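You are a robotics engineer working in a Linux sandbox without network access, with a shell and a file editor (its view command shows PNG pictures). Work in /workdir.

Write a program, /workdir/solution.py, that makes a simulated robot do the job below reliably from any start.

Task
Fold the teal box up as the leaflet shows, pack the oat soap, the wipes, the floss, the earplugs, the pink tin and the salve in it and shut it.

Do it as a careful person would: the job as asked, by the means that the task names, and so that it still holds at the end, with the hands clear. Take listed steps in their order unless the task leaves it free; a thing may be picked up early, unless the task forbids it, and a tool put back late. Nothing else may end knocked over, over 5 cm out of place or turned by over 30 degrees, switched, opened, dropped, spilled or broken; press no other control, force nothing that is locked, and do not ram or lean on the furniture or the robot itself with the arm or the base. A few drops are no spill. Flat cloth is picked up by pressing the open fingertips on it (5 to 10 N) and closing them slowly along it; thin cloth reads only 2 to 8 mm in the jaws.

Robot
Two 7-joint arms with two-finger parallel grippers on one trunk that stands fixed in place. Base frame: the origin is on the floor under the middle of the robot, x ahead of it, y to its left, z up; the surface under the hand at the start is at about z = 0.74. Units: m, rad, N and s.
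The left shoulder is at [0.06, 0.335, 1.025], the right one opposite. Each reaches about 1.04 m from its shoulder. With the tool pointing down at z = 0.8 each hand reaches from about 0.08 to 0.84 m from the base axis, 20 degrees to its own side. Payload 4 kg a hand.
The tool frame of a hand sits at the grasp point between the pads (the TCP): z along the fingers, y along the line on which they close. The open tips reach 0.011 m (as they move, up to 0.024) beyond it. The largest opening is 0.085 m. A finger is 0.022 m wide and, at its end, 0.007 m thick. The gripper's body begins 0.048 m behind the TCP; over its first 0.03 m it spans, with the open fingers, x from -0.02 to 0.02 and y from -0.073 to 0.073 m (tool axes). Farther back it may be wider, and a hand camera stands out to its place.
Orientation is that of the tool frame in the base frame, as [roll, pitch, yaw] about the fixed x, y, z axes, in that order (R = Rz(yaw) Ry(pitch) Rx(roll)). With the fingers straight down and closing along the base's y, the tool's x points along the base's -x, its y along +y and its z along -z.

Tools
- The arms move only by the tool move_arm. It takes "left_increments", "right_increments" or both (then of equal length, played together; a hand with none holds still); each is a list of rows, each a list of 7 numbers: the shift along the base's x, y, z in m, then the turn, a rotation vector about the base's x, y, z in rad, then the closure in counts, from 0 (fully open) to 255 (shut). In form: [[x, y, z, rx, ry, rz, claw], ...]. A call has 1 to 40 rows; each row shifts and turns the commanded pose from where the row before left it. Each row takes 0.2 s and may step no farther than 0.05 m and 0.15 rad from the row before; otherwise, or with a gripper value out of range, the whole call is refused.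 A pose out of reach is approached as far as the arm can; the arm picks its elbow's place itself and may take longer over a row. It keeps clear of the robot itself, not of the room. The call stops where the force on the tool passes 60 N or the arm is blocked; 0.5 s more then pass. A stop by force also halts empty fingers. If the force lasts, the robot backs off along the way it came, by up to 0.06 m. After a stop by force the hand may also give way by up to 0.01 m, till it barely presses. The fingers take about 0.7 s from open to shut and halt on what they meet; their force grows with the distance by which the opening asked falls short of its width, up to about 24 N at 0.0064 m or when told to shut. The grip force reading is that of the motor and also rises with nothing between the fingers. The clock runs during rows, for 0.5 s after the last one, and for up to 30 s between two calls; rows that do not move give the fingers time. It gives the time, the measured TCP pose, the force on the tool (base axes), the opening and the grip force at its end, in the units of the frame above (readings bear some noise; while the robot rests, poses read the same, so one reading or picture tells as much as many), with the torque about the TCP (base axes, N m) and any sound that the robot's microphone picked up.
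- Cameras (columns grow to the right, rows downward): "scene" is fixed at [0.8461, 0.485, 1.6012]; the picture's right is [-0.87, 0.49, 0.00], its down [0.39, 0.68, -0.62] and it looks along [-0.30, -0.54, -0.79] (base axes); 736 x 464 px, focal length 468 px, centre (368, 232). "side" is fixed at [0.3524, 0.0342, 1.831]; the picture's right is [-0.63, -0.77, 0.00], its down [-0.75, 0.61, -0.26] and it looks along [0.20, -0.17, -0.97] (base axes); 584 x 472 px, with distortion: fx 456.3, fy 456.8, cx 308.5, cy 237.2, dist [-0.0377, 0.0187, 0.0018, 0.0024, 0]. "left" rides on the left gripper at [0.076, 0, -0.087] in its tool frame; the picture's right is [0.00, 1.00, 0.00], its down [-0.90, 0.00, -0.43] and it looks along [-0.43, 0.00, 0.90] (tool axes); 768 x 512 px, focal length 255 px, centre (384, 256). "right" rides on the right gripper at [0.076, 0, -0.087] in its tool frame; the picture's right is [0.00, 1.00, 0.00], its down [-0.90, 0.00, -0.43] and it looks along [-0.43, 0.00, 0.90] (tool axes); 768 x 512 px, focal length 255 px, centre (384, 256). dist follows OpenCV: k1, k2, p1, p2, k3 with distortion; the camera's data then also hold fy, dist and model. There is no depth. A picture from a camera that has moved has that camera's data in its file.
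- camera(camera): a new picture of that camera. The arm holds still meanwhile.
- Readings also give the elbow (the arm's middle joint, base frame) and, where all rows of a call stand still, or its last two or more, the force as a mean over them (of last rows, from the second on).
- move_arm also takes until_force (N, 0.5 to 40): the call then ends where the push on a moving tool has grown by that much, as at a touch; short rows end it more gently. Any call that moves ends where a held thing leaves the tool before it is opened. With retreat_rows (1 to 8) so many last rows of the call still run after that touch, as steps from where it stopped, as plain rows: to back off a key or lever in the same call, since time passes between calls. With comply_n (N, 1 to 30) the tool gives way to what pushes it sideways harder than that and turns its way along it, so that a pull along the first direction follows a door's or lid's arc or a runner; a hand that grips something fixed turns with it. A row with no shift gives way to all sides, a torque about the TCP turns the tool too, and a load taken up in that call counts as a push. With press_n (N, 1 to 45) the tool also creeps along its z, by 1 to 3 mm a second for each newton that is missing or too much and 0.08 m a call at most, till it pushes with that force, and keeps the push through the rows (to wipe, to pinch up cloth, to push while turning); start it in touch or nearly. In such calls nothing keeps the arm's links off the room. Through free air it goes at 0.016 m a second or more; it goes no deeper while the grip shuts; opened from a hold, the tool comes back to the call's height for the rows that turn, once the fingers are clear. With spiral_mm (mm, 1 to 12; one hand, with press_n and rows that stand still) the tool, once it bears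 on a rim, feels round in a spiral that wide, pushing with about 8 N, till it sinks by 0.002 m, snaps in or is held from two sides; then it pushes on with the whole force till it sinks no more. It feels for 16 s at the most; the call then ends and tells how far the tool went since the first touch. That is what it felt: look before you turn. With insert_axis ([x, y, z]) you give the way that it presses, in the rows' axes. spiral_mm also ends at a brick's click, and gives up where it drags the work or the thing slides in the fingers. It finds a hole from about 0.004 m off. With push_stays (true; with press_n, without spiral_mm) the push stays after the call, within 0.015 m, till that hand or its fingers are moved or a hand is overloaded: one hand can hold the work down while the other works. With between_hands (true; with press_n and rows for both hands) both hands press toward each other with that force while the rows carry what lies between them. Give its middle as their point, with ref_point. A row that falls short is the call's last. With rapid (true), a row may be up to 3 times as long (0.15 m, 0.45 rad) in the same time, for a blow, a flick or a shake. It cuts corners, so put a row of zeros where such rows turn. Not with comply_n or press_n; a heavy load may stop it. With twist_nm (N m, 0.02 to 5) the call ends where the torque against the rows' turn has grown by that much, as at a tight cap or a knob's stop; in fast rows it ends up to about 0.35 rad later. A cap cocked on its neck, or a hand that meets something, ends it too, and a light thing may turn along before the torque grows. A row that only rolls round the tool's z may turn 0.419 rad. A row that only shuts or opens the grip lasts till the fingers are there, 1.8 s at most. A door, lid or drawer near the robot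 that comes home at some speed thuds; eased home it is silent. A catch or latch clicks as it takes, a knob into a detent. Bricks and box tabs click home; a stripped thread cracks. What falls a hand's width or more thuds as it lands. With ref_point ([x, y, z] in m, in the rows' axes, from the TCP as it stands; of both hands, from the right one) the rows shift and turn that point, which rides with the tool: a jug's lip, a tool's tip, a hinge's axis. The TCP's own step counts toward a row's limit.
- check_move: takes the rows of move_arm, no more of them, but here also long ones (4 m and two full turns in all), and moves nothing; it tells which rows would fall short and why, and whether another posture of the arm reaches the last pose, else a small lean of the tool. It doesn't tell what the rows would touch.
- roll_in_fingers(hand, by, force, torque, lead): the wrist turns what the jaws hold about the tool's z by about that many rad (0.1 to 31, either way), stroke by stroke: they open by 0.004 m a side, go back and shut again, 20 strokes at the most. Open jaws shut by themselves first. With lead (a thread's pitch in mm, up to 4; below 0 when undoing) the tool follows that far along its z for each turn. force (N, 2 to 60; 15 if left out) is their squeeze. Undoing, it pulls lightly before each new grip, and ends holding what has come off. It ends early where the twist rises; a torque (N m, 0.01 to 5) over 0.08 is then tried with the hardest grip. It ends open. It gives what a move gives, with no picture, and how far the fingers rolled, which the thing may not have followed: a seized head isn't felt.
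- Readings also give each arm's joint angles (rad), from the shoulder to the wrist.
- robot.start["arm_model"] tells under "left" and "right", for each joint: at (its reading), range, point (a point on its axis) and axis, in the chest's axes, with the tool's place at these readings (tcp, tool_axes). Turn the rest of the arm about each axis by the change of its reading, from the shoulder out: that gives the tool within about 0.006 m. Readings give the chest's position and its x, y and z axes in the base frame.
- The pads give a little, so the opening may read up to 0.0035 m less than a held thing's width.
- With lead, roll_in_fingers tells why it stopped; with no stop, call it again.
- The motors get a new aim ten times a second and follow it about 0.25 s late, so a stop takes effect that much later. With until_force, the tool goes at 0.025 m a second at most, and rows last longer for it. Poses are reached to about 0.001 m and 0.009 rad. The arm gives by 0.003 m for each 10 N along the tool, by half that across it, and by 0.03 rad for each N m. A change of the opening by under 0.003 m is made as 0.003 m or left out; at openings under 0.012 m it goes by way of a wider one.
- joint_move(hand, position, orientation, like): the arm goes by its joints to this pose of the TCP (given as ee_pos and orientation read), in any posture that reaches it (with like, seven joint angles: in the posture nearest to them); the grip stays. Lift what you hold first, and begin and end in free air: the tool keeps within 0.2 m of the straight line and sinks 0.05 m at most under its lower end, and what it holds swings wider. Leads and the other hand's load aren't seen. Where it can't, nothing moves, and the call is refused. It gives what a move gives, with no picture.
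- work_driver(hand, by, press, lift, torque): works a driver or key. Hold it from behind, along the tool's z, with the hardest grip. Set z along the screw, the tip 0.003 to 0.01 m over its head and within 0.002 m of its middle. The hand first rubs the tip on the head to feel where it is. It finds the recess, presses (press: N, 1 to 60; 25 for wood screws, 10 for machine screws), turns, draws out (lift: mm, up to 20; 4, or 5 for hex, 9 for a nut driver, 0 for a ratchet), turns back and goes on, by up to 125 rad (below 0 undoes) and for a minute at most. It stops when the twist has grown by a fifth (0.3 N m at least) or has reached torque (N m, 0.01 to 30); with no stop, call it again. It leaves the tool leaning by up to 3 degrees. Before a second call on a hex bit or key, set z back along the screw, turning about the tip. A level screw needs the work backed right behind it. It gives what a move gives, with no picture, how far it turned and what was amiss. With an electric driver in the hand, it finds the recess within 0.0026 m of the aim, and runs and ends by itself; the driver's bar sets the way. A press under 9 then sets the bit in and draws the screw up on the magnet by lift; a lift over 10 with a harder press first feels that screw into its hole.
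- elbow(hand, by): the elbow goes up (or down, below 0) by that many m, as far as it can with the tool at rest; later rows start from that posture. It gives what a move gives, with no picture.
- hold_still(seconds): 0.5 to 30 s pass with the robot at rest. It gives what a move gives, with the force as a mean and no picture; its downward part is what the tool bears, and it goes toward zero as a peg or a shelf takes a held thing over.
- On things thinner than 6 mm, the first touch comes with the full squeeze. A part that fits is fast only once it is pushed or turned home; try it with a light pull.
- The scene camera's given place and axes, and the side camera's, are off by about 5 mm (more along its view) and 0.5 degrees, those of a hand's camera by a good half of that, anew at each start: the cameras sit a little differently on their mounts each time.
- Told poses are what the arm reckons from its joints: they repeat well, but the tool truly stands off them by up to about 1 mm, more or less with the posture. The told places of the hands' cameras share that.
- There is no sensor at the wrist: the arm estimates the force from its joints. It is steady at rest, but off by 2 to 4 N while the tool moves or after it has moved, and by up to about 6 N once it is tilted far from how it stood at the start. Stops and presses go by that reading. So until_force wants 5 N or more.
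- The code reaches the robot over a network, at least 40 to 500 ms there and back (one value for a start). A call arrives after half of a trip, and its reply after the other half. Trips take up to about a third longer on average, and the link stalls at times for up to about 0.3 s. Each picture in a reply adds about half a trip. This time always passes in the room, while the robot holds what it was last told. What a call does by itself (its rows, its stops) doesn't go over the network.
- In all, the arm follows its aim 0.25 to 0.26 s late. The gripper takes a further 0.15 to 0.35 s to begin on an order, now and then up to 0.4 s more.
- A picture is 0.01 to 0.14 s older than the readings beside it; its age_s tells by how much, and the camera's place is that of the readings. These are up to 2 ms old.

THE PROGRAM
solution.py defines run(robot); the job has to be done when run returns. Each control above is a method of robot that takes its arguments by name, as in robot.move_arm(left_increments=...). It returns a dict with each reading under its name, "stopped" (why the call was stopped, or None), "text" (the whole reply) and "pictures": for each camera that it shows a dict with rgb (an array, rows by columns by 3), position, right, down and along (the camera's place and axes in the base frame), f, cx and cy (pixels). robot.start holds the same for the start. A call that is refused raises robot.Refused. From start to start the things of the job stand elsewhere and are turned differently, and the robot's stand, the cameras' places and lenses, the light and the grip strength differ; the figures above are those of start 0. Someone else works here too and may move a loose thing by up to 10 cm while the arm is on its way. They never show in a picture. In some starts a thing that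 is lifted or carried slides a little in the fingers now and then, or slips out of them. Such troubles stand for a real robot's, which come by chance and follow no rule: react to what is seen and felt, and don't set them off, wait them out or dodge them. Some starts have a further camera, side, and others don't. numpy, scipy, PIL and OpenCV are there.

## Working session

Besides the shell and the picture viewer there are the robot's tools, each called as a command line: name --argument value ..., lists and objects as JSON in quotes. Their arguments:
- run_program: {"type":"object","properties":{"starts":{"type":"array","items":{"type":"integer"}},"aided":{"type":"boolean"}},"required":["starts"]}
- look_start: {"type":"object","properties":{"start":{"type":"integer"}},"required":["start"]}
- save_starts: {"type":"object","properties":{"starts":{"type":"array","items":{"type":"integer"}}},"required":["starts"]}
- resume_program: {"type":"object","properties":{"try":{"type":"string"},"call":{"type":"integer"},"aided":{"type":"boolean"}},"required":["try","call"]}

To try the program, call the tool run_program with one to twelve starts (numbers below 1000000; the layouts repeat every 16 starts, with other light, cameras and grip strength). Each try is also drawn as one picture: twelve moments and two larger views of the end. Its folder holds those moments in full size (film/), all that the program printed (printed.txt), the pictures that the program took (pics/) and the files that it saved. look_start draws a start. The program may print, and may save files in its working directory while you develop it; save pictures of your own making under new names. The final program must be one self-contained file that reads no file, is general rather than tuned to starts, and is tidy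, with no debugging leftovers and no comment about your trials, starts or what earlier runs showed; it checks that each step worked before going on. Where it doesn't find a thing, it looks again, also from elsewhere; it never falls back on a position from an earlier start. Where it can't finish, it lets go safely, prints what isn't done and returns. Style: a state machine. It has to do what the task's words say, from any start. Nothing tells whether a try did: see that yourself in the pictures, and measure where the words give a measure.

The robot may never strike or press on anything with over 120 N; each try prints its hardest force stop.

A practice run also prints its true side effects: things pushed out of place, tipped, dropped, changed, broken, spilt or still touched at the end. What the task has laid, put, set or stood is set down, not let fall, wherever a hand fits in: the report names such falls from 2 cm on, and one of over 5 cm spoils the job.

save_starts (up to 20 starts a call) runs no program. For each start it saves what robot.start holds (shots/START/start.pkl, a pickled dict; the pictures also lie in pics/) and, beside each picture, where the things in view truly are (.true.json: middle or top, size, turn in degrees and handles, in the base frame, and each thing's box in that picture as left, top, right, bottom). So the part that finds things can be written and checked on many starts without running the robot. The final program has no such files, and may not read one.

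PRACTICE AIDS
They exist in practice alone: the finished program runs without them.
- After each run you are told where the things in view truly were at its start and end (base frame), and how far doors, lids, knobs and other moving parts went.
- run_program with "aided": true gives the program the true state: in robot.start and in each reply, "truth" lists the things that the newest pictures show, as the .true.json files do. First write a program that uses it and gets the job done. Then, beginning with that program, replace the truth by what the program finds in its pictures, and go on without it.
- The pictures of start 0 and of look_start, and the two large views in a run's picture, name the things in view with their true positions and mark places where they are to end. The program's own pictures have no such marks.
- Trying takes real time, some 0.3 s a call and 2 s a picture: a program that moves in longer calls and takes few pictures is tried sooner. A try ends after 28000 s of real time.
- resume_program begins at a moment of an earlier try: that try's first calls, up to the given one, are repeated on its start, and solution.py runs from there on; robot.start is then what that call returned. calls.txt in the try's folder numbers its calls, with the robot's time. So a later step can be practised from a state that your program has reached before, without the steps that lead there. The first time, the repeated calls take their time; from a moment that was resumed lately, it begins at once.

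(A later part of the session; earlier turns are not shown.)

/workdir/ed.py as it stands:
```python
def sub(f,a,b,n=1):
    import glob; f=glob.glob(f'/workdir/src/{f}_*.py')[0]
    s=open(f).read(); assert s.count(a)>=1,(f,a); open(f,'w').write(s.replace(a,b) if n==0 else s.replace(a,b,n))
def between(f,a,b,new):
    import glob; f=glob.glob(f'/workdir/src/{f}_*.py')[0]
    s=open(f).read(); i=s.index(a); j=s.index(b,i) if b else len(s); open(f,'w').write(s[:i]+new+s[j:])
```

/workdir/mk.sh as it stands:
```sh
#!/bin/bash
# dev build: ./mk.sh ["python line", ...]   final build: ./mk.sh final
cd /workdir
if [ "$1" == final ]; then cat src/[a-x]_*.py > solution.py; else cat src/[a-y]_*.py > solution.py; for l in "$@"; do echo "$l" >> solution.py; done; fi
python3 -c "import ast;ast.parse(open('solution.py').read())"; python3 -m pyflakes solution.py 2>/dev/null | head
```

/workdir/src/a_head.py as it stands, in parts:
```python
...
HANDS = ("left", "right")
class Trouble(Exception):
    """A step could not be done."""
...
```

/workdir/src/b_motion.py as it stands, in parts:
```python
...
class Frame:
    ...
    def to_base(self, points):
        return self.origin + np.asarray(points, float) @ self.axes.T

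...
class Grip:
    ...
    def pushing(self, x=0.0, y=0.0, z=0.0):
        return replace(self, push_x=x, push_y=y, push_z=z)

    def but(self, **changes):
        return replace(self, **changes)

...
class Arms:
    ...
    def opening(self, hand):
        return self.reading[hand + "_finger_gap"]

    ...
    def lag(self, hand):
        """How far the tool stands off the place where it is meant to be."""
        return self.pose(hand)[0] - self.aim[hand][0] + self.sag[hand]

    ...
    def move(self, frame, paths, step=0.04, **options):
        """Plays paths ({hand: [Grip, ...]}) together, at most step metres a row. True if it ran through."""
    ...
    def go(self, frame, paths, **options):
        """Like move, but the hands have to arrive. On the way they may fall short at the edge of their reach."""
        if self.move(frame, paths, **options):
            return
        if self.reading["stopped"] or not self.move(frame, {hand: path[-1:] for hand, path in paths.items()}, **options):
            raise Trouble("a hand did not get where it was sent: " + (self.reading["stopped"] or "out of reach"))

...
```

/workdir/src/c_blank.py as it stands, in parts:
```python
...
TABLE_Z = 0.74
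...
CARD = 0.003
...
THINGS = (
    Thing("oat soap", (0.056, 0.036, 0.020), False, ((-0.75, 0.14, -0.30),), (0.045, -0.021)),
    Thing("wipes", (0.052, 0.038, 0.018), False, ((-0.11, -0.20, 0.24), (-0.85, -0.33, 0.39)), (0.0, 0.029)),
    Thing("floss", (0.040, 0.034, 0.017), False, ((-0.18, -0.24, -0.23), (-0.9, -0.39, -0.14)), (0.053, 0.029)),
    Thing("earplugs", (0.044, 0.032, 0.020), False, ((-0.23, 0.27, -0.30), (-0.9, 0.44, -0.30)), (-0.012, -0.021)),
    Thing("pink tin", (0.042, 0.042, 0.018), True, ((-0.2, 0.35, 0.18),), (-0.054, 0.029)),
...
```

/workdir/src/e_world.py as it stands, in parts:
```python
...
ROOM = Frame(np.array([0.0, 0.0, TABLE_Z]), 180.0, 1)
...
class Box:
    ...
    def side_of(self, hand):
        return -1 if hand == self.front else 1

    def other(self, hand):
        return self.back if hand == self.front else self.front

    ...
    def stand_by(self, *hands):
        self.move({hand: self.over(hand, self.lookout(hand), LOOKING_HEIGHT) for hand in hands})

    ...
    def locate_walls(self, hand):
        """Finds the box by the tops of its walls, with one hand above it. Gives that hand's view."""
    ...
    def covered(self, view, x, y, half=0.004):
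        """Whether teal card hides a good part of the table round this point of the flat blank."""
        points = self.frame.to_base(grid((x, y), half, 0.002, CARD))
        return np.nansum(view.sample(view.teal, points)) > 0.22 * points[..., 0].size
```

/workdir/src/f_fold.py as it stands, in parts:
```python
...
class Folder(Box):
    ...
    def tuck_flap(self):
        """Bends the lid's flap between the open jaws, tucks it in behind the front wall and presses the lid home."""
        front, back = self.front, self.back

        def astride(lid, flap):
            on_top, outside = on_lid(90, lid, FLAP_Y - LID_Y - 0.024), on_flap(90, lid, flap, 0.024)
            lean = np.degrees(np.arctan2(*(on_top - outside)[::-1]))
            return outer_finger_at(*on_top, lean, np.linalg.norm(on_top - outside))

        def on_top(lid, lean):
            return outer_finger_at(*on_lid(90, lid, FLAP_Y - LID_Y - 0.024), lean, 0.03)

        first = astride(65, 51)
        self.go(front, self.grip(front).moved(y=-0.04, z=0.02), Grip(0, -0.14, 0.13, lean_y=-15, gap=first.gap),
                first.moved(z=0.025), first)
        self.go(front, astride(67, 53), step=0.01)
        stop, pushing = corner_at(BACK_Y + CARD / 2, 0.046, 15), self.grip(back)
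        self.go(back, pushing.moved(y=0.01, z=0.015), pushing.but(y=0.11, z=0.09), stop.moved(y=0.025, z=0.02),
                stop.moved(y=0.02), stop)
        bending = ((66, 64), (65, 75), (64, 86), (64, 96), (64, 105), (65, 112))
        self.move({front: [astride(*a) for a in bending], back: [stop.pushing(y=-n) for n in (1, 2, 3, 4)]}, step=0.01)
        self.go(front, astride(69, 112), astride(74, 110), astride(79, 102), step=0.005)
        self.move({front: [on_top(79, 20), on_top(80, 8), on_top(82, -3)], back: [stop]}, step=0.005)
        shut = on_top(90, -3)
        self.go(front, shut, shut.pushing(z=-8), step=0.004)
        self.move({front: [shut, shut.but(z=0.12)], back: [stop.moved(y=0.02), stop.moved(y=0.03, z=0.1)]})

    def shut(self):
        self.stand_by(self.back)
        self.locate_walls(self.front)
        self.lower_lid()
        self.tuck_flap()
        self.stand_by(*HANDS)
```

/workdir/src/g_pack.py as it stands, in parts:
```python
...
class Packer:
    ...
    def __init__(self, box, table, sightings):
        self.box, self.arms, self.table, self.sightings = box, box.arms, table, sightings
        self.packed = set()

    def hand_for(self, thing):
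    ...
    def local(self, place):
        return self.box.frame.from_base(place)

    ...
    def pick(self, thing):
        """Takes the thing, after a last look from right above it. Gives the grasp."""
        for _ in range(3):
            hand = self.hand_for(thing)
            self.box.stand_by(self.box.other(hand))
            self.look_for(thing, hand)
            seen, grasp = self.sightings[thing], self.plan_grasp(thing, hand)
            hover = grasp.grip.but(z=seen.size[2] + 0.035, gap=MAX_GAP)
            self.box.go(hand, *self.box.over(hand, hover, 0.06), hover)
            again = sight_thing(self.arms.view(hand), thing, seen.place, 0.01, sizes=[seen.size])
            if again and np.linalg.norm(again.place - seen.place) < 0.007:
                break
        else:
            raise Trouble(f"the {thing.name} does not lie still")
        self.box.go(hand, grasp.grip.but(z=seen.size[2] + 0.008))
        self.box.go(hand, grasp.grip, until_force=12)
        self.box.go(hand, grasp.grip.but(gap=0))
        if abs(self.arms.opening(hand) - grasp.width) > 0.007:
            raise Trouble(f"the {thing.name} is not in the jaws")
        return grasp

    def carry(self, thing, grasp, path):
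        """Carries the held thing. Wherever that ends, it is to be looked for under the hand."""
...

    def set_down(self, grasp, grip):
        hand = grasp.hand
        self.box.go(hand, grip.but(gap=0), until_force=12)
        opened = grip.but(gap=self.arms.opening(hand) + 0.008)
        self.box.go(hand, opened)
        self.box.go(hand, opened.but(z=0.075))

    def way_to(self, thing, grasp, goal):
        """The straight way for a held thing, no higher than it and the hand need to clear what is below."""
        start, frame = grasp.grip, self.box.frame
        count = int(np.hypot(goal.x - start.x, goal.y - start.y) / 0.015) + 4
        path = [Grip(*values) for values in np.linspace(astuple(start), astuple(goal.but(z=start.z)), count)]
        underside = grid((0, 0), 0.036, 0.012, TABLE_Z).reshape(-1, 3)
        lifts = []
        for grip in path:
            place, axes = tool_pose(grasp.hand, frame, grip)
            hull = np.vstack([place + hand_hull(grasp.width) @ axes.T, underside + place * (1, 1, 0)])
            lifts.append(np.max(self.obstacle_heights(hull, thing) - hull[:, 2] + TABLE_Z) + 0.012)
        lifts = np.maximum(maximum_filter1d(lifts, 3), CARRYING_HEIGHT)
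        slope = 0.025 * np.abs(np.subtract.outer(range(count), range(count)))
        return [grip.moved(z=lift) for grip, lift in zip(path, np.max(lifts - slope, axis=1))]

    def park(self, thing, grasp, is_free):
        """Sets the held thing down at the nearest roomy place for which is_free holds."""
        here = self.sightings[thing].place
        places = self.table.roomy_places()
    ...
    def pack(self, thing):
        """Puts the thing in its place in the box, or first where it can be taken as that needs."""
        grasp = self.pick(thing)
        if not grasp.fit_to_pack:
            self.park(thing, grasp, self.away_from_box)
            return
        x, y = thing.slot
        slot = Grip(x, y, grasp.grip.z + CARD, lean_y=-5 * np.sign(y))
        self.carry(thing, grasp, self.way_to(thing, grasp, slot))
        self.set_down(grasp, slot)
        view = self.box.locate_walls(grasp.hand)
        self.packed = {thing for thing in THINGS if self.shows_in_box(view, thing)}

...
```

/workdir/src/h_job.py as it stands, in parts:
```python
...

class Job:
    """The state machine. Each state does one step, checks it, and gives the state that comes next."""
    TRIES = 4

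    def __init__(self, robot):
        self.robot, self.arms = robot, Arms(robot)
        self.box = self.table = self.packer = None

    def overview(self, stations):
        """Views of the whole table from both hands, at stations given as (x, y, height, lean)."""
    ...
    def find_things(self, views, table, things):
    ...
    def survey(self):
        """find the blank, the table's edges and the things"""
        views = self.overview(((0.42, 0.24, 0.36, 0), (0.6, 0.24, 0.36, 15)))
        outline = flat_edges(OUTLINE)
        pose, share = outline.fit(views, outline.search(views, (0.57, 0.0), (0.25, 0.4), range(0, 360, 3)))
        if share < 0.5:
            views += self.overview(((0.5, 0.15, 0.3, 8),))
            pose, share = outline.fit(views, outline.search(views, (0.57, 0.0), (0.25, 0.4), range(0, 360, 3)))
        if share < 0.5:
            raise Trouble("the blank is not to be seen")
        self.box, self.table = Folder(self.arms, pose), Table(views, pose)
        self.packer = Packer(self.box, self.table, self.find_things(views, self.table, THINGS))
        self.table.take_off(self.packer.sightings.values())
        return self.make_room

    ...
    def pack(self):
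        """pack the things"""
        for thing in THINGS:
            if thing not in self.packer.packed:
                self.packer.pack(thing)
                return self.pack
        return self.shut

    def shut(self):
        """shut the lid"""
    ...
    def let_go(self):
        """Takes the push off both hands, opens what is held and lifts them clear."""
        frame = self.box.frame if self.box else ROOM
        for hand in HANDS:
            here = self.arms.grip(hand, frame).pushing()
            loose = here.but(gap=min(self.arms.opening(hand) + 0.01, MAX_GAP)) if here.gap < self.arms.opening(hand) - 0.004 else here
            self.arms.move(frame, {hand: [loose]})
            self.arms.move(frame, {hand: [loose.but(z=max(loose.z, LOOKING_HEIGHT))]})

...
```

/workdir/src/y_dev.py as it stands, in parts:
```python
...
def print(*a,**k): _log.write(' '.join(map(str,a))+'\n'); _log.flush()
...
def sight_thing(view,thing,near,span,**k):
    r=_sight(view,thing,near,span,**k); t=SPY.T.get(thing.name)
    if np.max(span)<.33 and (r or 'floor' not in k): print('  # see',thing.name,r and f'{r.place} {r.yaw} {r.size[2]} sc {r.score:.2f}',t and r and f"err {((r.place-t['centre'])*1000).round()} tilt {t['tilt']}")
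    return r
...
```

View /workdir/v/a.png

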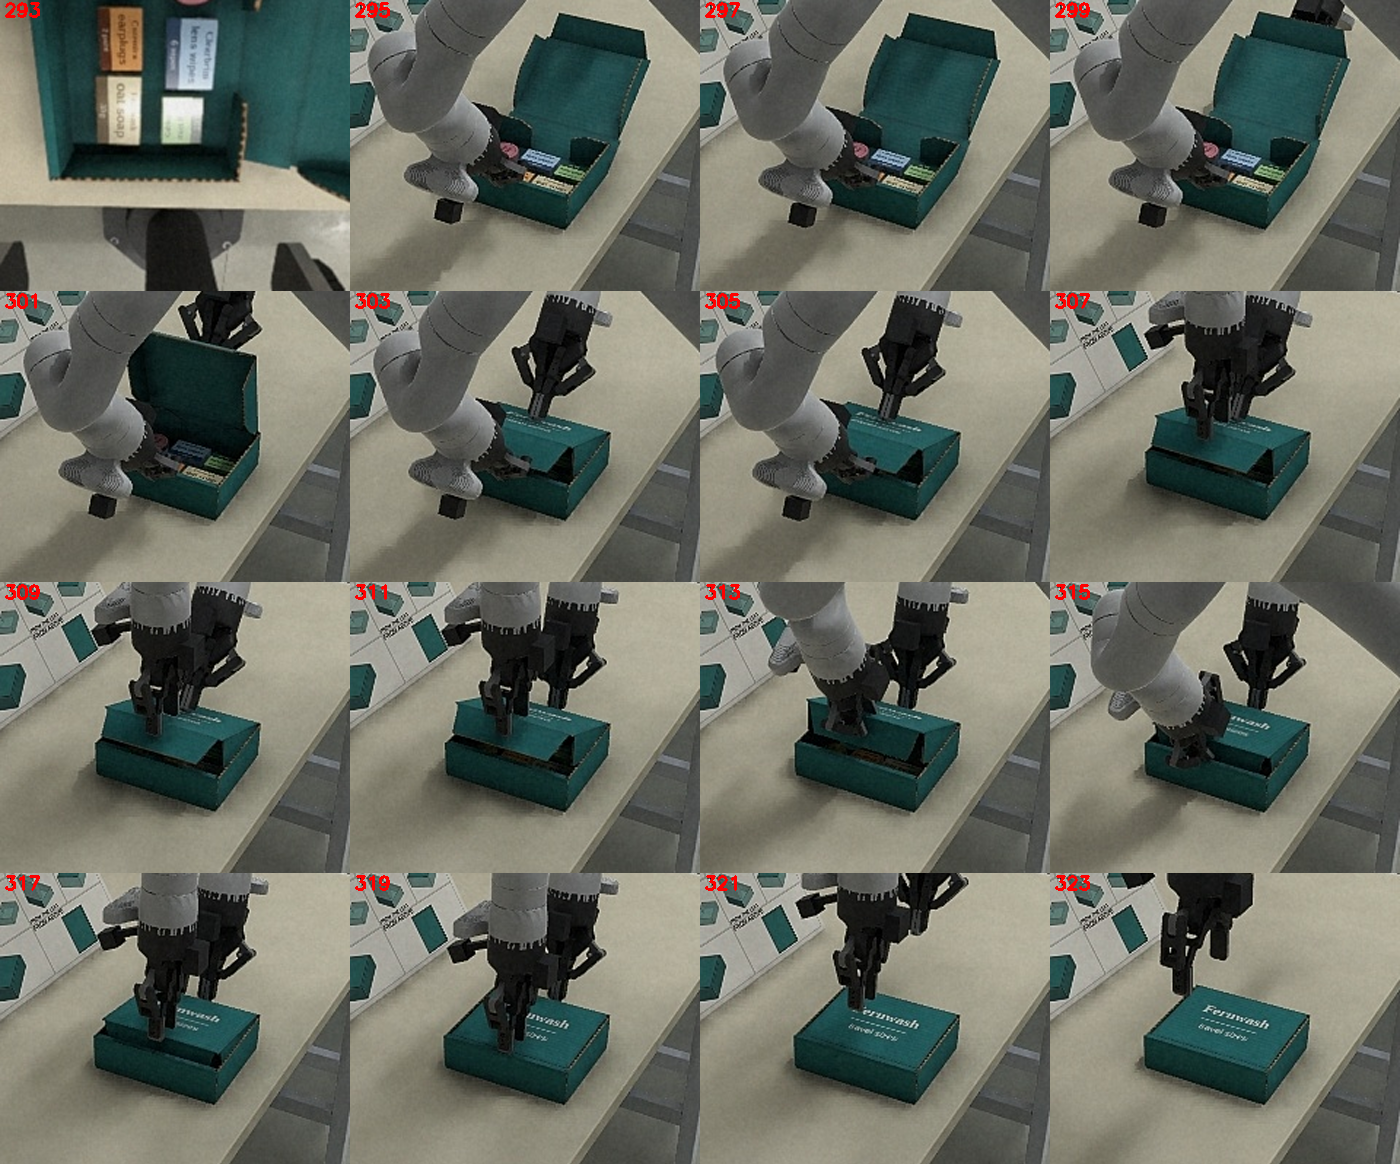

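```bash
cd /workdir && python3 - <<'E'
from ed import *
# set_down: tolerate a touch a little early
between('g',"    def set_down(","    def way_to(",'''    def set_down(self, grasp, grip):
        """Lowers the held thing till it is there or touches, and lets go of it."""
        hand = grasp.hand
        if not self.arms.move(self.box.frame, {hand: [grip.but(gap=0)]}, until_force=12):
            if self.box.grip(hand).z > grip.z + 0.027:
                raise Trouble("something is in the way of the thing in the hand")
            grip = self.box.grip(hand)
        opened = grip.but(gap=self.arms.opening(hand) + 0.008)
        self.box.go(hand, opened)
        self.held = None
        self.box.go(hand, opened.but(z=0.075))

    def put_back(self):
        """Sets a thing that is still in a hand down where it was taken."""
        if self.held:
            thing, grasp, frame = self.held
            self.held = None
            if self.arms.opening(grasp.hand) > grasp.width - 0.01:
                here = self.box.grip(grasp.hand)
                x, y, _ = self.local(frame.to_base([grasp.grip.x, grasp.grip.y, 0]))
                goal = grasp.grip.but(x=x, y=y)
                self.carry(thing, grasp, self.way_to(thing, replace(grasp, grip=here.but(z=goal.z)), goal))
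                self.set_down(grasp, goal)

''')
sub('g',"        self.packed = set()\n","        self.packed, self.held = set(), None\n")
sub('g','''is not in the jaws")
        return grasp''','''is not in the jaws")
        self.held = thing, grasp, self.box.frame
        return grasp''')
between('g',"        view = self.box.locate_walls(grasp.hand)\n",None,'''        self.box.stand_by(self.box.other(grasp.hand))
        view = self.box.locate_walls(grasp.hand)
        self.packed |= {thing for thing in THINGS if self.shows_in_box(view, thing)}

    def shows_in_box(self, view, thing):
        sighting = sight_thing(view, thing, self.box.frame.to_base([*thing.slot, 0]), 0.08, floor=TABLE_Z + CARD)
        if sighting and (np.abs(self.local(sighting.place)[:2]) < (0.08, 0.06)).all():
            self.sightings[thing] = sighting
            return True
        return False
''')
sub('g',"        self.box.stand_by(self.box.other(grasp.hand))\n","")
sub('f','''        self.go(front, shut, shut.pushing(z=-8), step=0.004)
''','''        self.go(front, shut, shut.pushing(z=-8), step=0.004)
        if self.arms.lag(front)[2] > 0.005:
            raise Trouble("the lid does not go home")
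''')
sub('f','''        self.tuck_flap()
        self.stand_by(*HANDS)
''','''        self.tuck_flap()
        self.stand_by(*HANDS)
        if any(self.covered(self.arms.view(hand), 0, -0.165 * self.side_of(hand)) for hand in HANDS):
            raise Trouble("the lid does not stay shut")
''')
sub('h','''        frame = self.box.frame if self.box else ROOM
''','''        if self.packer:
            self.packer.put_back()
        frame = self.box.frame if self.box else ROOM
''')
sub('h','''                self.packer.pack(thing)
''','''                try:
                    self.packer.pack(thing)
                except Missing:
                    self.packer.sightings.update(self.find_things(self.overview(SURVEY), self.table, [thing]))
''')
sub('h',"self.overview(((0.42, 0.24, 0.36, 0), (0.6, 0.24, 0.36, 15)))","self.overview(SURVEY)")
sub('h',"class Job:","SURVEY = ((0.42, 0.24, 0.36, 0), (0.6, 0.24, 0.36, 15))\n\n\nclass Job:")
E
cat > sm <<'E'
#!/bin/bash
# ./sm [NNN]: short summary of each run of a batch
cd /workdir; ./ll $1 | python3 -c "
import sys,re
L=sys.stdin.read().split('\n'); st=''
for i,l in enumerate(L):
    if l.startswith('####'): print(l)
    elif l.startswith('=='): st=l.split()[1]+'@'+l.split()[3]
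    elif l.startswith(('While','Not done','TROUBLE','Trace','The box','END')) or 'Error' in l or (l.startswith(' >>') and 'heard: click, click' not in l): print(' ',st if not l.startswith('END') else '',re.sub('^While about to [^:]*:','!',l).replace('approached as far as the arm can','').replace('(1 is at the shoulder)','').replace('move_arm ','')[:150])
"
E
chmod +x sm; ./mk.sh
```

```text
(no output)
```

run_program --starts '[0,1,2,8,12,14]' --aided true

```text
start 0: the program ran to its end; ended at 671 s after 352 calls; force stops 0; side effects: none; picture: runs/046_start0/film.png
truly, at the start (base frame, m): teal box middle [0.527, 0.05, 0.741], turned 168.0 degrees; oat soap middle [0.656, 0.291, 0.75], turned 105.0 degrees; teal box inside top [0.527, 0.048, 0.743], turned 168.0 degrees; wipes middle [0.77, 0.168, 0.749], turned 94.0 degrees; floss middle [0.525, 0.338, 0.748], turned -18.0 degrees; earplugs middle [0.725, -0.45, 0.75], turned -140.0 degrees; pink tin middle [0.694, -0.181, 0.749], turned 90.0 degrees; salve middle [0.453, -0.306, 0.749], turned -8.0 degrees; teal box wall top middle [0.555, 0.18, 0.741], turned to -0.0 degrees (shut 90.0, open 0.0); teal box front wall middle [0.549, 0.151, 0.741], turned to -0.0 degrees (shut 90.0, open 0.0); teal box inner wall middle [0.561, 0.209, 0.741], turned to -0.0 degrees (shut 90.0, open 0.0); teal box right front ear middle [0.433, 0.175, 0.741], turned to -0.0 degrees (shut 90.0, open 0.0); teal box lid flap middle [0.465, -0.238, 0.741], turned to 0.0 degrees (shut 90.0, open 0.0); teal box right side middle [0.411, 0.075, 0.741], turned to 0.0 degrees (shut 90.0, open 0.0); teal box lid middle [0.484, -0.147, 0.741], turned to -0.0 degrees (shut 90.0, open 0.0); teal box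 left front ear middle [0.664, 0.125, 0.741], turned to -0.0 degrees (shut 90.0, open 0.0)
truly, at the end (base frame, m): teal box middle [0.52, 0.085, 0.741], turned 179.0 degrees; teal box inside top [0.52, 0.083, 0.743], turned 179.0 degrees; wipes middle [0.518, 0.051, 0.752], turned 176.0 degrees; floss middle [0.465, 0.058, 0.751], turned -2.0 degrees; earplugs middle [0.536, 0.104, 0.753], turned 179.0 degrees; pink tin middle [0.574, 0.047, 0.752], turned 91.0 degrees; salve middle [0.581, 0.104, 0.752], turned -7.0 degrees; teal box wall top middle [0.522, 0.158, 0.794], turned to 92.0 degrees (shut 90.0, open 0.0); teal box right front ear middle [0.46, 0.16, 0.768], turned to 89.6 degrees (shut 90.0, open 0.0); teal box front wall middle [0.522, 0.162, 0.768], turned to 89.5 degrees (shut 90.0, open 0.0); teal box inner wall middle [0.522, 0.155, 0.768], turned to 87.8 degrees (shut 90.0, open 0.0); teal box lid flap middle [0.521, 0.15, 0.77], turned to 85.8 degrees (shut 90.0, open 0.0); teal box left front ear middle [0.584, 0.157, 0.768], turned to 89.6 degrees (shut 90.0, open 0.0); teal box right back ear middle [0.456, 0.013, 0.768], turned to 89.5 degrees (shut 90.0, open 0.0); teal box back wall middle [0.518, 0.007, 0.768], turned to 87.7 degrees (shut 90.0, open 0.0); teal box lid middle [0.52, 0.078, 0.793], turned to 93.4 degrees (shut 90.0, open 0.0)
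truly, parts that move: teal box wall top turns from 90 (shut) to 0 (open) degrees: -0 at the start, -0 to 94.5 on the way, 92 at the end; teal box front wall turns from 90 (shut) to 0 (open) degrees: -0 at the start, -0.1 to 90.7 on the way, 89.5 at the end; teal box inner wall turns from 90 (shut) to 0 (open) degrees: -0 at the start, -0 to 140 on the way, 87.8 at the end; teal box right front ear turns from 90 (shut) to 0 (open) degrees: -0 at the start, -33.1 to 172 on the way, 89.6 at the end; teal box lid flap turns from 90 (shut) to 0 (open) degrees: 0 at the start, 0 to 98.6 on the way, 85.8 at the end; teal box right side turns from 90 (shut) to 0 (open) degrees: 0 at the start, 0 to 149.5 on the way, 90.8 at the end; teal box lid turns from 90 (shut) to 0 (open) degrees: -0 at the start, -0.2 to 93.4 on the way, 93.4 at the end; teal box left front ear turns from 90 (shut) to 0 (open) degrees: -0 at the start, -29.5 to 171.2 on the way, 89.6 at the end

start 1: the program ran to its end; ended at 109 s after 69 calls; force stops 0; side effects: none; picture: runs/046_start1/film.png
truly, at the start (base frame, m): teal box middle [0.478, -0.006, 0.741], turned 22.0 degrees; oat soap middle [0.326, 0.403, 0.75], turned 115.0 degrees; teal box inside top [0.478, -0.005, 0.743], turned 22.0 degrees; wipes middle [0.525, 0.462, 0.749], turned 96.0 degrees; floss middle [0.493, 0.351, 0.748], turned -109.0 degrees; earplugs middle [0.527, -0.398, 0.75], turned -104.0 degrees; pink tin middle [0.572, -0.275, 0.749], turned -78.0 degrees; salve middle [0.38, -0.274, 0.749], turned 119.0 degrees; teal box right lid wing middle [0.501, 0.224, 0.741], turned to 0.0 degrees (shut 90.0, open 0.0); teal box right back ear middle [0.549, 0.133, 0.741], turned to 0.0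 degrees (shut 90.0, open 0.0); teal box left front ear middle [0.407, -0.145, 0.741], turned to -0.0 degrees (shut 90.0, open 0.0); teal box lid flap middle [0.368, 0.267, 0.741], turned to 0.0 degrees (shut 90.0, open 0.0); teal box front wall middle [0.517, -0.102, 0.741], turned to -0.0 degrees (shut 90.0, open 0.0); teal box lid middle [0.403, 0.18, 0.741], turned to 0.0 degrees (shut 90.0, open 0.0); teal box wall top middle [0.528, -0.13, 0.741], turned to -0.0 degrees (shut 90.0, open 0.0); teal box inner wall middle [0.539, -0.157, 0.741], turned to -0.0 degrees (shut 90.0, open 0.0)
truly, at the end (base frame, m): teal box middle [0.478, -0.006, 0.741], turned 22.0 degrees; oat soap middle [0.326, 0.403, 0.75], turned 115.0 degrees; teal box inside top [0.478, -0.005, 0.743], turned 22.0 degrees; wipes middle [0.525, 0.462, 0.749], turned 96.0 degrees; floss middle [0.493, 0.351, 0.748], turned -109.0 degrees; earplugs middle [0.527, -0.398, 0.75], turned -104.0 degrees; pink tin middle [0.603, -0.326, 0.749], turned -78.0 degrees; salve middle [0.358, -0.276, 0.749], turned 120.0 degrees; teal box lid middle [0.403, 0.18, 0.741], turned to 0.0 degrees (shut 90.0, open 0.0); teal box front wall middle [0.517, -0.102, 0.741], turned to -0.0 degrees (shut 90.0, open 0.0); teal box left lid wing middle [0.302, 0.143, 0.741], turned to 0.0 degrees (shut 90.0, open 0.0); teal box lid flap middle [0.368, 0.267, 0.741], turned to 0.0 degrees (shut 90.0, open 0.0); teal box wall top middle [0.528, -0.13, 0.741], turned to -0.0 degrees (shut 90.0, open 0.0); teal box right side middle [0.588, 0.038, 0.741], turned to -0.0 degrees (shut 90.0, open 0.0); teal box left side middle [0.369, -0.05, 0.741], turned to -0.0 degrees (shut 90.0, open 0.0); teal box back wall middle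 [0.44, 0.09, 0.741], turned to -0.0 degrees (shut 90.0, open 0.0)
truly, parts that move: teal box right lid wing turns from 90 (shut) to 0 (open) degrees: 0 at the start, 0 to 0 on the way, 0 at the end; teal box right back ear turns from 90 (shut) to 0 (open) degrees: 0 at the start, 0 to 0 on the way, 0 at the end; teal box left front ear turns from 90 (shut) to 0 (open) degrees: -0 at the start, -0 to -0 on the way, -0 at the end; teal box lid flap turns from 90 (shut) to 0 (open) degrees: 0 at the start, 0 to 0 on the way, 0 at the end; teal box front wall turns from 90 (shut) to 0 (open) degrees: -0 at the start, -0 to -0 on the way, -0 at the end; teal box lid turns from 90 (shut) to 0 (open) degrees: 0 at the start, 0 to 0 on the way, 0 at the end; teal box wall top turns from 90 (shut) to 0 (open) degrees: -0 at the start, -0 to -0 on the way, -0 at the end; teal box inner wall turns from 90 (shut) to 0 (open) degrees: -0 at the start, -0 to -0 on the way, -0 at the end

start 2: the program ran to its end; ended at 734 s after 375 calls; force stops 1, the hardest at 60 N; side effects: none; picture: runs/046_start2/film.png
truly, at the start (base frame, m): teal box middle [0.486, -0.002, 0.741], turned 146.0 degrees; oat soap middle [0.574, 0.315, 0.75], turned -86.0 degrees; teal box inside top [0.485, -0.003, 0.743], turned 146.0 degrees; wipes middle [0.473, 0.256, 0.749], turned -157.0 degrees; floss middle [0.583, 0.234, 0.748], turned -76.0 degrees; earplugs middle [0.59, -0.229, 0.75], turned 125.0 degrees; pink tin middle [0.675, -0.444, 0.749], turned -91.0 degrees; salve middle [0.52, -0.37, 0.749], turned 19.0 degrees; teal box left lid wing middle [0.463, -0.232, 0.741], turned to 0.0 degrees (shut 90.0, open 0.0); teal box right front ear middle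 [0.445, 0.149, 0.741], turned to -0.0 degrees (shut 90.0, open 0.0); teal box inner wall middle [0.576, 0.134, 0.741], turned to -0.0 degrees (shut 90.0, open 0.0); teal box wall top middle [0.56, 0.109, 0.741], turned to -0.0 degrees (shut 90.0, open 0.0); teal box front wall middle [0.543, 0.084, 0.741], turned to -0.0 degrees (shut 90.0, open 0.0); teal box lid middle [0.375, -0.17, 0.741], turned to -0.0 degrees (shut 90.0, open 0.0); teal box lid flap middle [0.323, -0.248, 0.741], turned to 0.0 degrees (shut 90.0, open 0.0); teal box left back ear middle [0.528, -0.153, 0.741], turned to 0.0 degrees (shut 90.0, open 0.0)
truly, at the end (base frame, m): teal box middle [0.525, 0.084, 0.741], turned 178.0 degrees; oat soap middle [0.479, 0.111, 0.753], turned -3.0 degrees; teal box inside top [0.525, 0.082, 0.743], turned 178.0 degrees; wipes middle [0.524, 0.051, 0.752], turned 178.0 degrees; floss middle [0.472, 0.057, 0.751], turned -1.0 degrees; pink tin middle [0.578, 0.049, 0.752], turned -90.0 degrees; teal box wall top middle [0.527, 0.158, 0.795], turned to 89.4 degrees (shut 90.0, open 0.0); teal box right front ear middle [0.464, 0.159, 0.768], turned to 89.6 degrees (shut 90.0, open 0.0); teal box front wall middle [0.527, 0.161, 0.768], turned to 89.5 degrees (shut 90.0, open 0.0); teal box inner wall middle [0.527, 0.154, 0.768], turned to 90.0 degrees (shut 90.0, open 0.0); teal box lid flap middle [0.527, 0.149, 0.77], turned to 86.4 degrees (shut 90.0, open 0.0); teal box left front ear middle [0.589, 0.156, 0.768], turned to 89.6 degrees (shut 90.0, open 0.0); teal box right back ear middle [0.46, 0.012, 0.768], turned to 89.5 degrees (shut 90.0, open 0.0); teal box back wall middle [0.522, 0.006, 0.768], turned to 87.7 degrees (shut 90.0, open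 0.0); teal box lid middle [0.524, 0.077, 0.793], turned to 93.2 degrees (shut 90.0, open 0.0); teal box right lid wing middle [0.437, 0.083, 0.773], turned to 88.7 degrees (shut 90.0, open 0.0)
truly, parts that move: teal box left lid wing turns from 90 (shut) to 0 (open) degrees: 0 at the start, 0 to 172 on the way, 89.5 at the end; teal box right front ear turns from 90 (shut) to 0 (open) degrees: -0 at the start, -32.8 to 169.1 on the way, 89.6 at the end; teal box inner wall turns from 90 (shut) to 0 (open) degrees: -0 at the start, -0 to 138.9 on the way, 90 at the end; teal box wall top turns from 90 (shut) to 0 (open) degrees: -0 at the start, -0 to 91.8 on the way, 89.4 at the end; teal box front wall turns from 90 (shut) to 0 (open) degrees: -0 at the start, -0.1 to 90.7 on the way, 89.5 at the end; teal box lid turns from 90 (shut) to 0 (open) degrees: -0 at the start, -0.1 to 93.2 on the way, 93.2 at the end; teal box lid flap turns from 90 (shut) to 0 (open) degrees: 0 at the start, 0 to 103.7 on the way, 86.4 at the end; teal box left back ear turns from 90 (shut) to 0 (open) degrees: 0 at the start, -27.7 to 172 on the way, 89.5 at the end

start 8: the program ran to its end; ended at 725 s after 356 calls; force stops 0; side effects: none; picture: runs/046_start8/film.png
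truly, at the start (base frame, m): teal box middle [0.479, 0.195, 0.741], turned 149.0 degrees; oat soap middle [0.559, 0.444, 0.75], turned -121.0 degrees; teal box inside top [0.478, 0.193, 0.743], turned 149.0 degrees; wipes middle [0.735, 0.228, 0.749], turned -37.0 degrees; floss middle [0.647, 0.532, 0.748], turned 64.0 degrees; earplugs middle [0.594, -0.223, 0.75], turned 131.0 degrees; pink tin middle [0.45, -0.316, 0.749], turned -134.0 degrees; salve middle [0.482, -0.146, 0.749], turned 68.0 degrees; teal box right front ear middle [0.431, 0.344, 0.741], turned to -0.0 degrees (shut 90.0, open 0.0); teal box front wall middle [0.532, 0.283, 0.741], turned to -0.0 degrees (shut 90.0, open 0.0); teal box right side middle [0.378, 0.256, 0.741], turned to 0.0 degrees (shut 90.0, open 0.0); teal box wall top middle [0.548, 0.309, 0.741], turned to -0.0 degrees (shut 90.0, open 0.0); teal box inner wall middle [0.563, 0.334, 0.741], turned to -0.0 degrees (shut 90.0, open 0.0); teal box left lid wing middle [0.464, -0.036, 0.741], turned to 0.0 degrees (shut 90.0, open 0.0); teal box lid flap middle [0.326, -0.057, 0.741], turned to 0.0 degrees (shut 90.0, open 0.0); teal box right back ear middle [0.325, 0.168, 0.741], turned to 0.0 degrees (shut 90.0, open 0.0)
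truly, at the end (base frame, m): teal box middle [0.519, 0.085, 0.741], turned 177.0 degrees; oat soap middle [0.476, 0.11, 0.753], turned 176.0 degrees; teal box inside top [0.519, 0.083, 0.743], turned 177.0 degrees; wipes middle [0.518, 0.051, 0.752], turned -4.0 degrees; floss middle [0.465, 0.057, 0.751], turned -2.0 degrees; earplugs middle [0.53, 0.105, 0.753], turned 177.0 degrees; pink tin middle [0.574, 0.044, 0.752], turned -137.0 degrees; salve middle [0.579, 0.099, 0.752], turned 59.0 degrees; teal box wall top middle [0.522, 0.159, 0.795], turned to 89.9 degrees (shut 90.0, open 0.0); teal box right front ear middle [0.46, 0.161, 0.768], turned to 89.6 degrees (shut 90.0, open 0.0); teal box front wall middle [0.522, 0.162, 0.768], turned to 89.5 degrees (shut 90.0, open 0.0); teal box inner wall middle [0.522, 0.155, 0.768], turned to 89.5 degrees (shut 90.0, open 0.0); teal box lid flap middle [0.522, 0.15, 0.77], turned to 86.3 degrees (shut 90.0, open 0.0); teal box left front ear middle [0.585, 0.156, 0.768], turned to 89.6 degrees (shut 90.0, open 0.0); teal box right back ear middle [0.453, 0.015, 0.768], turned to 89.5 degrees (shut 90.0, open 0.0); teal box back wall middle [0.515, 0.007, 0.768], turned to 87.7 degrees (shut 90.0, open 0.0)
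truly, parts that move: teal box right front ear turns from 90 (shut) to 0 (open) degrees: -0 at the start, -32.4 to 170.8 on the way, 89.6 at the end; teal box front wall turns from 90 (shut) to 0 (open) degrees: -0 at the start, -0.1 to 90.7 on the way, 89.5 at the end; teal box right side turns from 90 (shut) to 0 (open) degrees: 0 at the start, 0 to 149.3 on the way, 89.4 at the end; teal box wall top turns from 90 (shut) to 0 (open) degrees: -0 at the start, -0.3 to 92.5 on the way, 89.9 at the end; teal box inner wall turns from 90 (shut) to 0 (open) degrees: -0 at the start, -0 to 140.1 on the way, 89.5 at the end; teal box left lid wing turns from 90 (shut) to 0 (open) degrees: 0 at the start, 0 to 172 on the way, 89.6 at the end; teal box lid flap turns from 90 (shut) to 0 (open) degrees: 0 at the start, 0 to 101.4 on the way, 86.3 at the end; teal box right back ear turns from 90 (shut) to 0 (open) degrees: 0 at the start, -32.4 to 172 on the way, 89.5 at the end

start 12: the program ran to its end; ended at 439 s after 222 calls; force stops 1, the hardest at 65 N; side effects: none; picture: runs/046_start12/film.png
truly, at the start (base frame, m): teal box middle [0.643, -0.008, 0.741], turned 173.0 degrees; oat soap middle [0.465, 0.29, 0.75], turned 62.0 degrees; teal box inside top [0.643, -0.01, 0.743], turned 173.0 degrees; wipes middle [0.645, 0.392, 0.749], turned -54.0 degrees; floss middle [0.507, 0.183, 0.748], turned 122.0 degrees; earplugs middle [0.546, -0.378, 0.75], turned 7.0 degrees; pink tin middle [0.828, -0.143, 0.749], turned 23.0 degrees; salve middle [0.651, -0.381, 0.749], turned -78.0 degrees; teal box right lid wing middle [0.511, -0.197, 0.741], turned to 0.0 degrees (shut 90.0, open 0.0); teal box right front ear middle [0.539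, 0.109, 0.741], turned to -0.0 degrees (shut 90.0, open 0.0); teal box lid flap middle [0.606, -0.3, 0.741], turned to 0.0 degrees (shut 90.0, open 0.0); teal box lid middle [0.618, -0.208, 0.741], turned to 0.0 degrees (shut 90.0, open 0.0); teal box right back ear middle [0.513, -0.095, 0.741], turned to 0.0 degrees (shut 90.0, open 0.0); teal box inner wall middle [0.664, 0.153, 0.741], turned to -0.0 degrees (shut 90.0, open 0.0); teal box wall top middle [0.66, 0.124, 0.741], turned to -0.0 degrees (shut 90.0, open 0.0); teal box front wall middle [0.656, 0.094, 0.741], turned to -0.0 degrees (shut 90.0, open 0.0)
truly, at the end (base frame, m): teal box middle [0.583, 0.095, 0.741], turned -171.0 degrees; oat soap middle [0.496, 0.412, 0.75], turned 63.0 degrees; teal box inside top [0.583, 0.094, 0.743], turned -171.0 degrees; wipes middle [0.645, 0.392, 0.749], turned -54.0 degrees; floss middle [0.684, 0.31, 0.748], turned 123.0 degrees; earplugs middle [0.546, -0.378, 0.75], turned 7.0 degrees; pink tin middle [0.828, -0.143, 0.749], turned 23.0 degrees; salve middle [0.651, -0.381, 0.749], turned -78.0 degrees; teal box inner wall middle [0.562, 0.226, 0.789], turned to 45.4 degrees (shut 90.0, open 0.0); teal box left back ear middle [0.663, 0.033, 0.774], turned to 89.1 degrees (shut 90.0, open 0.0); teal box right back ear middle [0.521, -0.01, 0.773], turned to 46.0 degrees (shut 90.0, open 0.0); teal box right side middle [0.486, 0.079, 0.767], turned to 73.7 degrees (shut 90.0, open 0.0); teal box wall top middle [0.562, 0.223, 0.761], turned to 24.0 degrees (shut 90.0, open 0.0); teal box right front ear middle [0.501, 0.158, 0.775], turned to 86.9 degrees (shut 90.0, open 0.0); teal box left side middle [0.679, 0.111, 0.768], turned to 77.6 degrees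 (shut 90.0, open 0.0); teal box left front ear middle [0.639, 0.18, 0.774], turned to 87.8 degrees (shut 90.0, open 0.0)
truly, parts that move: teal box right lid wing turns from 90 (shut) to 0 (open) degrees: 0 at the start, 0 to 0.5 on the way, 0.5 at the end; teal box right front ear turns from 90 (shut) to 0 (open) degrees: -0 at the start, -32.1 to 171.7 on the way, 86.9 at the end; teal box lid flap turns from 90 (shut) to 0 (open) degrees: 0 at the start, 0 to 1.3 on the way, 1.3 at the end; teal box lid turns from 90 (shut) to 0 (open) degrees: 0 at the start, -1.6 to 0 on the way, -1.6 at the end; teal box right back ear turns from 90 (shut) to 0 (open) degrees: 0 at the start, -32.1 to 172 on the way, 46 at the end; teal box inner wall turns from 90 (shut) to 0 (open) degrees: -0 at the start, -0 to 140.2 on the way, 45.4 at the end; teal box wall top turns from 90 (shut) to 0 (open) degrees: -0 at the start, -0 to 58.6 on the way, 24 at the end; teal box front wall turns from 90 (shut) to 0 (open) degrees: -0 at the start, -0.1 to 90.7 on the way, 18.6 at the end

start 14: the program ran to its end; ended at 99 s after 85 calls; force stops 0; side effects: none; picture: runs/046_start14/film.png
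truly, at the start (base frame, m): teal box middle [0.466, -0.009, 0.741], turned -150.0 degrees; oat soap middle [0.635, 0.355, 0.75], turned -51.0 degrees; teal box inside top [0.467, -0.01, 0.743], turned -150.0 degrees; wipes middle [0.465, 0.308, 0.749], turned 16.0 degrees; floss middle [0.611, 0.17, 0.748], turned 116.0 degrees; earplugs middle [0.476, -0.46, 0.75], turned -105.0 degrees; pink tin middle [0.416, -0.532, 0.749], turned -180.0 degrees; salve middle [0.59, -0.417, 0.749], turned -117.0 degrees; teal box right lid wing middle [0.477, -0.24, 0.741], turned to 0.0 degrees (shut 90.0, open 0.0); teal box lid middle [0.568, -0.183, 0.741], turned to 0.0 degrees (shut 90.0, open 0.0); teal box right back ear middle [0.416, -0.157, 0.741], turned to 0.0 degrees (shut 90.0, open 0.0); teal box lid flap middle [0.615, -0.263, 0.741], turned to 0.0 degrees (shut 90.0, open 0.0); teal box front wall middle [0.414, 0.08, 0.741], turned to -0.0 degrees (shut 90.0, open 0.0); teal box wall top middle [0.399, 0.106, 0.741], turned to -0.0 degrees (shut 90.0, open 0.0); teal box back wall middle [0.518, -0.098, 0.741], turned to -0.0 degrees (shut 90.0, open 0.0); teal box inner wall middle [0.385, 0.132, 0.741], turned to -0.0 degrees (shut 90.0, open 0.0)
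truly, at the end (base frame, m): teal box middle [0.466, -0.009, 0.741], turned -150.0 degrees; oat soap middle [0.635, 0.355, 0.75], turned -51.0 degrees; teal box inside top [0.467, -0.01, 0.743], turned -150.0 degrees; wipes middle [0.432, 0.332, 0.749], turned 18.0 degrees; floss middle [0.564, 0.412, 0.748], turned 117.0 degrees; earplugs middle [0.476, -0.46, 0.75], turned -105.0 degrees; pink tin middle [0.416, -0.532, 0.749], turned -180.0 degrees; salve middle [0.59, -0.417, 0.749], turned -117.0 degrees; teal box inner wall middle [0.385, 0.132, 0.741], turned to -0.0 degrees (shut 90.0, open 0.0); teal box lid middle [0.568, -0.183, 0.741], turned to 0.0 degrees (shut 90.0, open 0.0); teal box right lid wing middle [0.477, -0.24, 0.741], turned to 0.0 degrees (shut 90.0, open 0.0); teal box wall top middle [0.399, 0.106, 0.741], turned to -0.0 degrees (shut 90.0, open 0.0); teal box lid flap middle [0.615, -0.263, 0.741], turned to 0.0 degrees (shut 90.0, open 0.0); teal box front wall middle [0.414, 0.08, 0.741], turned to -0.0 degrees (shut 90.0, open 0.0); teal box right front ear middle [0.313, 0.02, 0.741], turned to -0.0 degrees (shut 90.0, open 0.0); teal box back wall middle [0.518, -0.098, 0.741], turned to -0.0 degrees (shut 90.0, open 0.0)
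truly, parts that move: teal box right lid wing turns from 90 (shut) to 0 (open) degrees: 0 at the start, 0 to 0 on the way, 0 at the end; teal box lid turns from 90 (shut) to 0 (open) degrees: 0 at the start, 0 to 0 on the way, 0 at the end; teal box right back ear turns from 90 (shut) to 0 (open) degrees: 0 at the start, 0 to 0 on the way, 0 at the end; teal box lid flap turns from 90 (shut) to 0 (open) degrees: 0 at the start, 0 to 0 on the way, 0 at the end; teal box front wall turns from 90 (shut) to 0 (open) degrees: -0 at the start, -0 to -0 on the way, -0 at the end; teal box wall top turns from 90 (shut) to 0 (open) degrees: -0 at the start, -0 to -0 on the way, -0 at the end; teal box back wall turns from 90 (shut) to 0 (open) degrees: -0 at the start, -0 to -0 on the way, -0 at the end; teal box inner wall turns from 90 (shut) to 0 (open) degrees: -0 at the start, -0 to -0 on the way, -0 at the end
```

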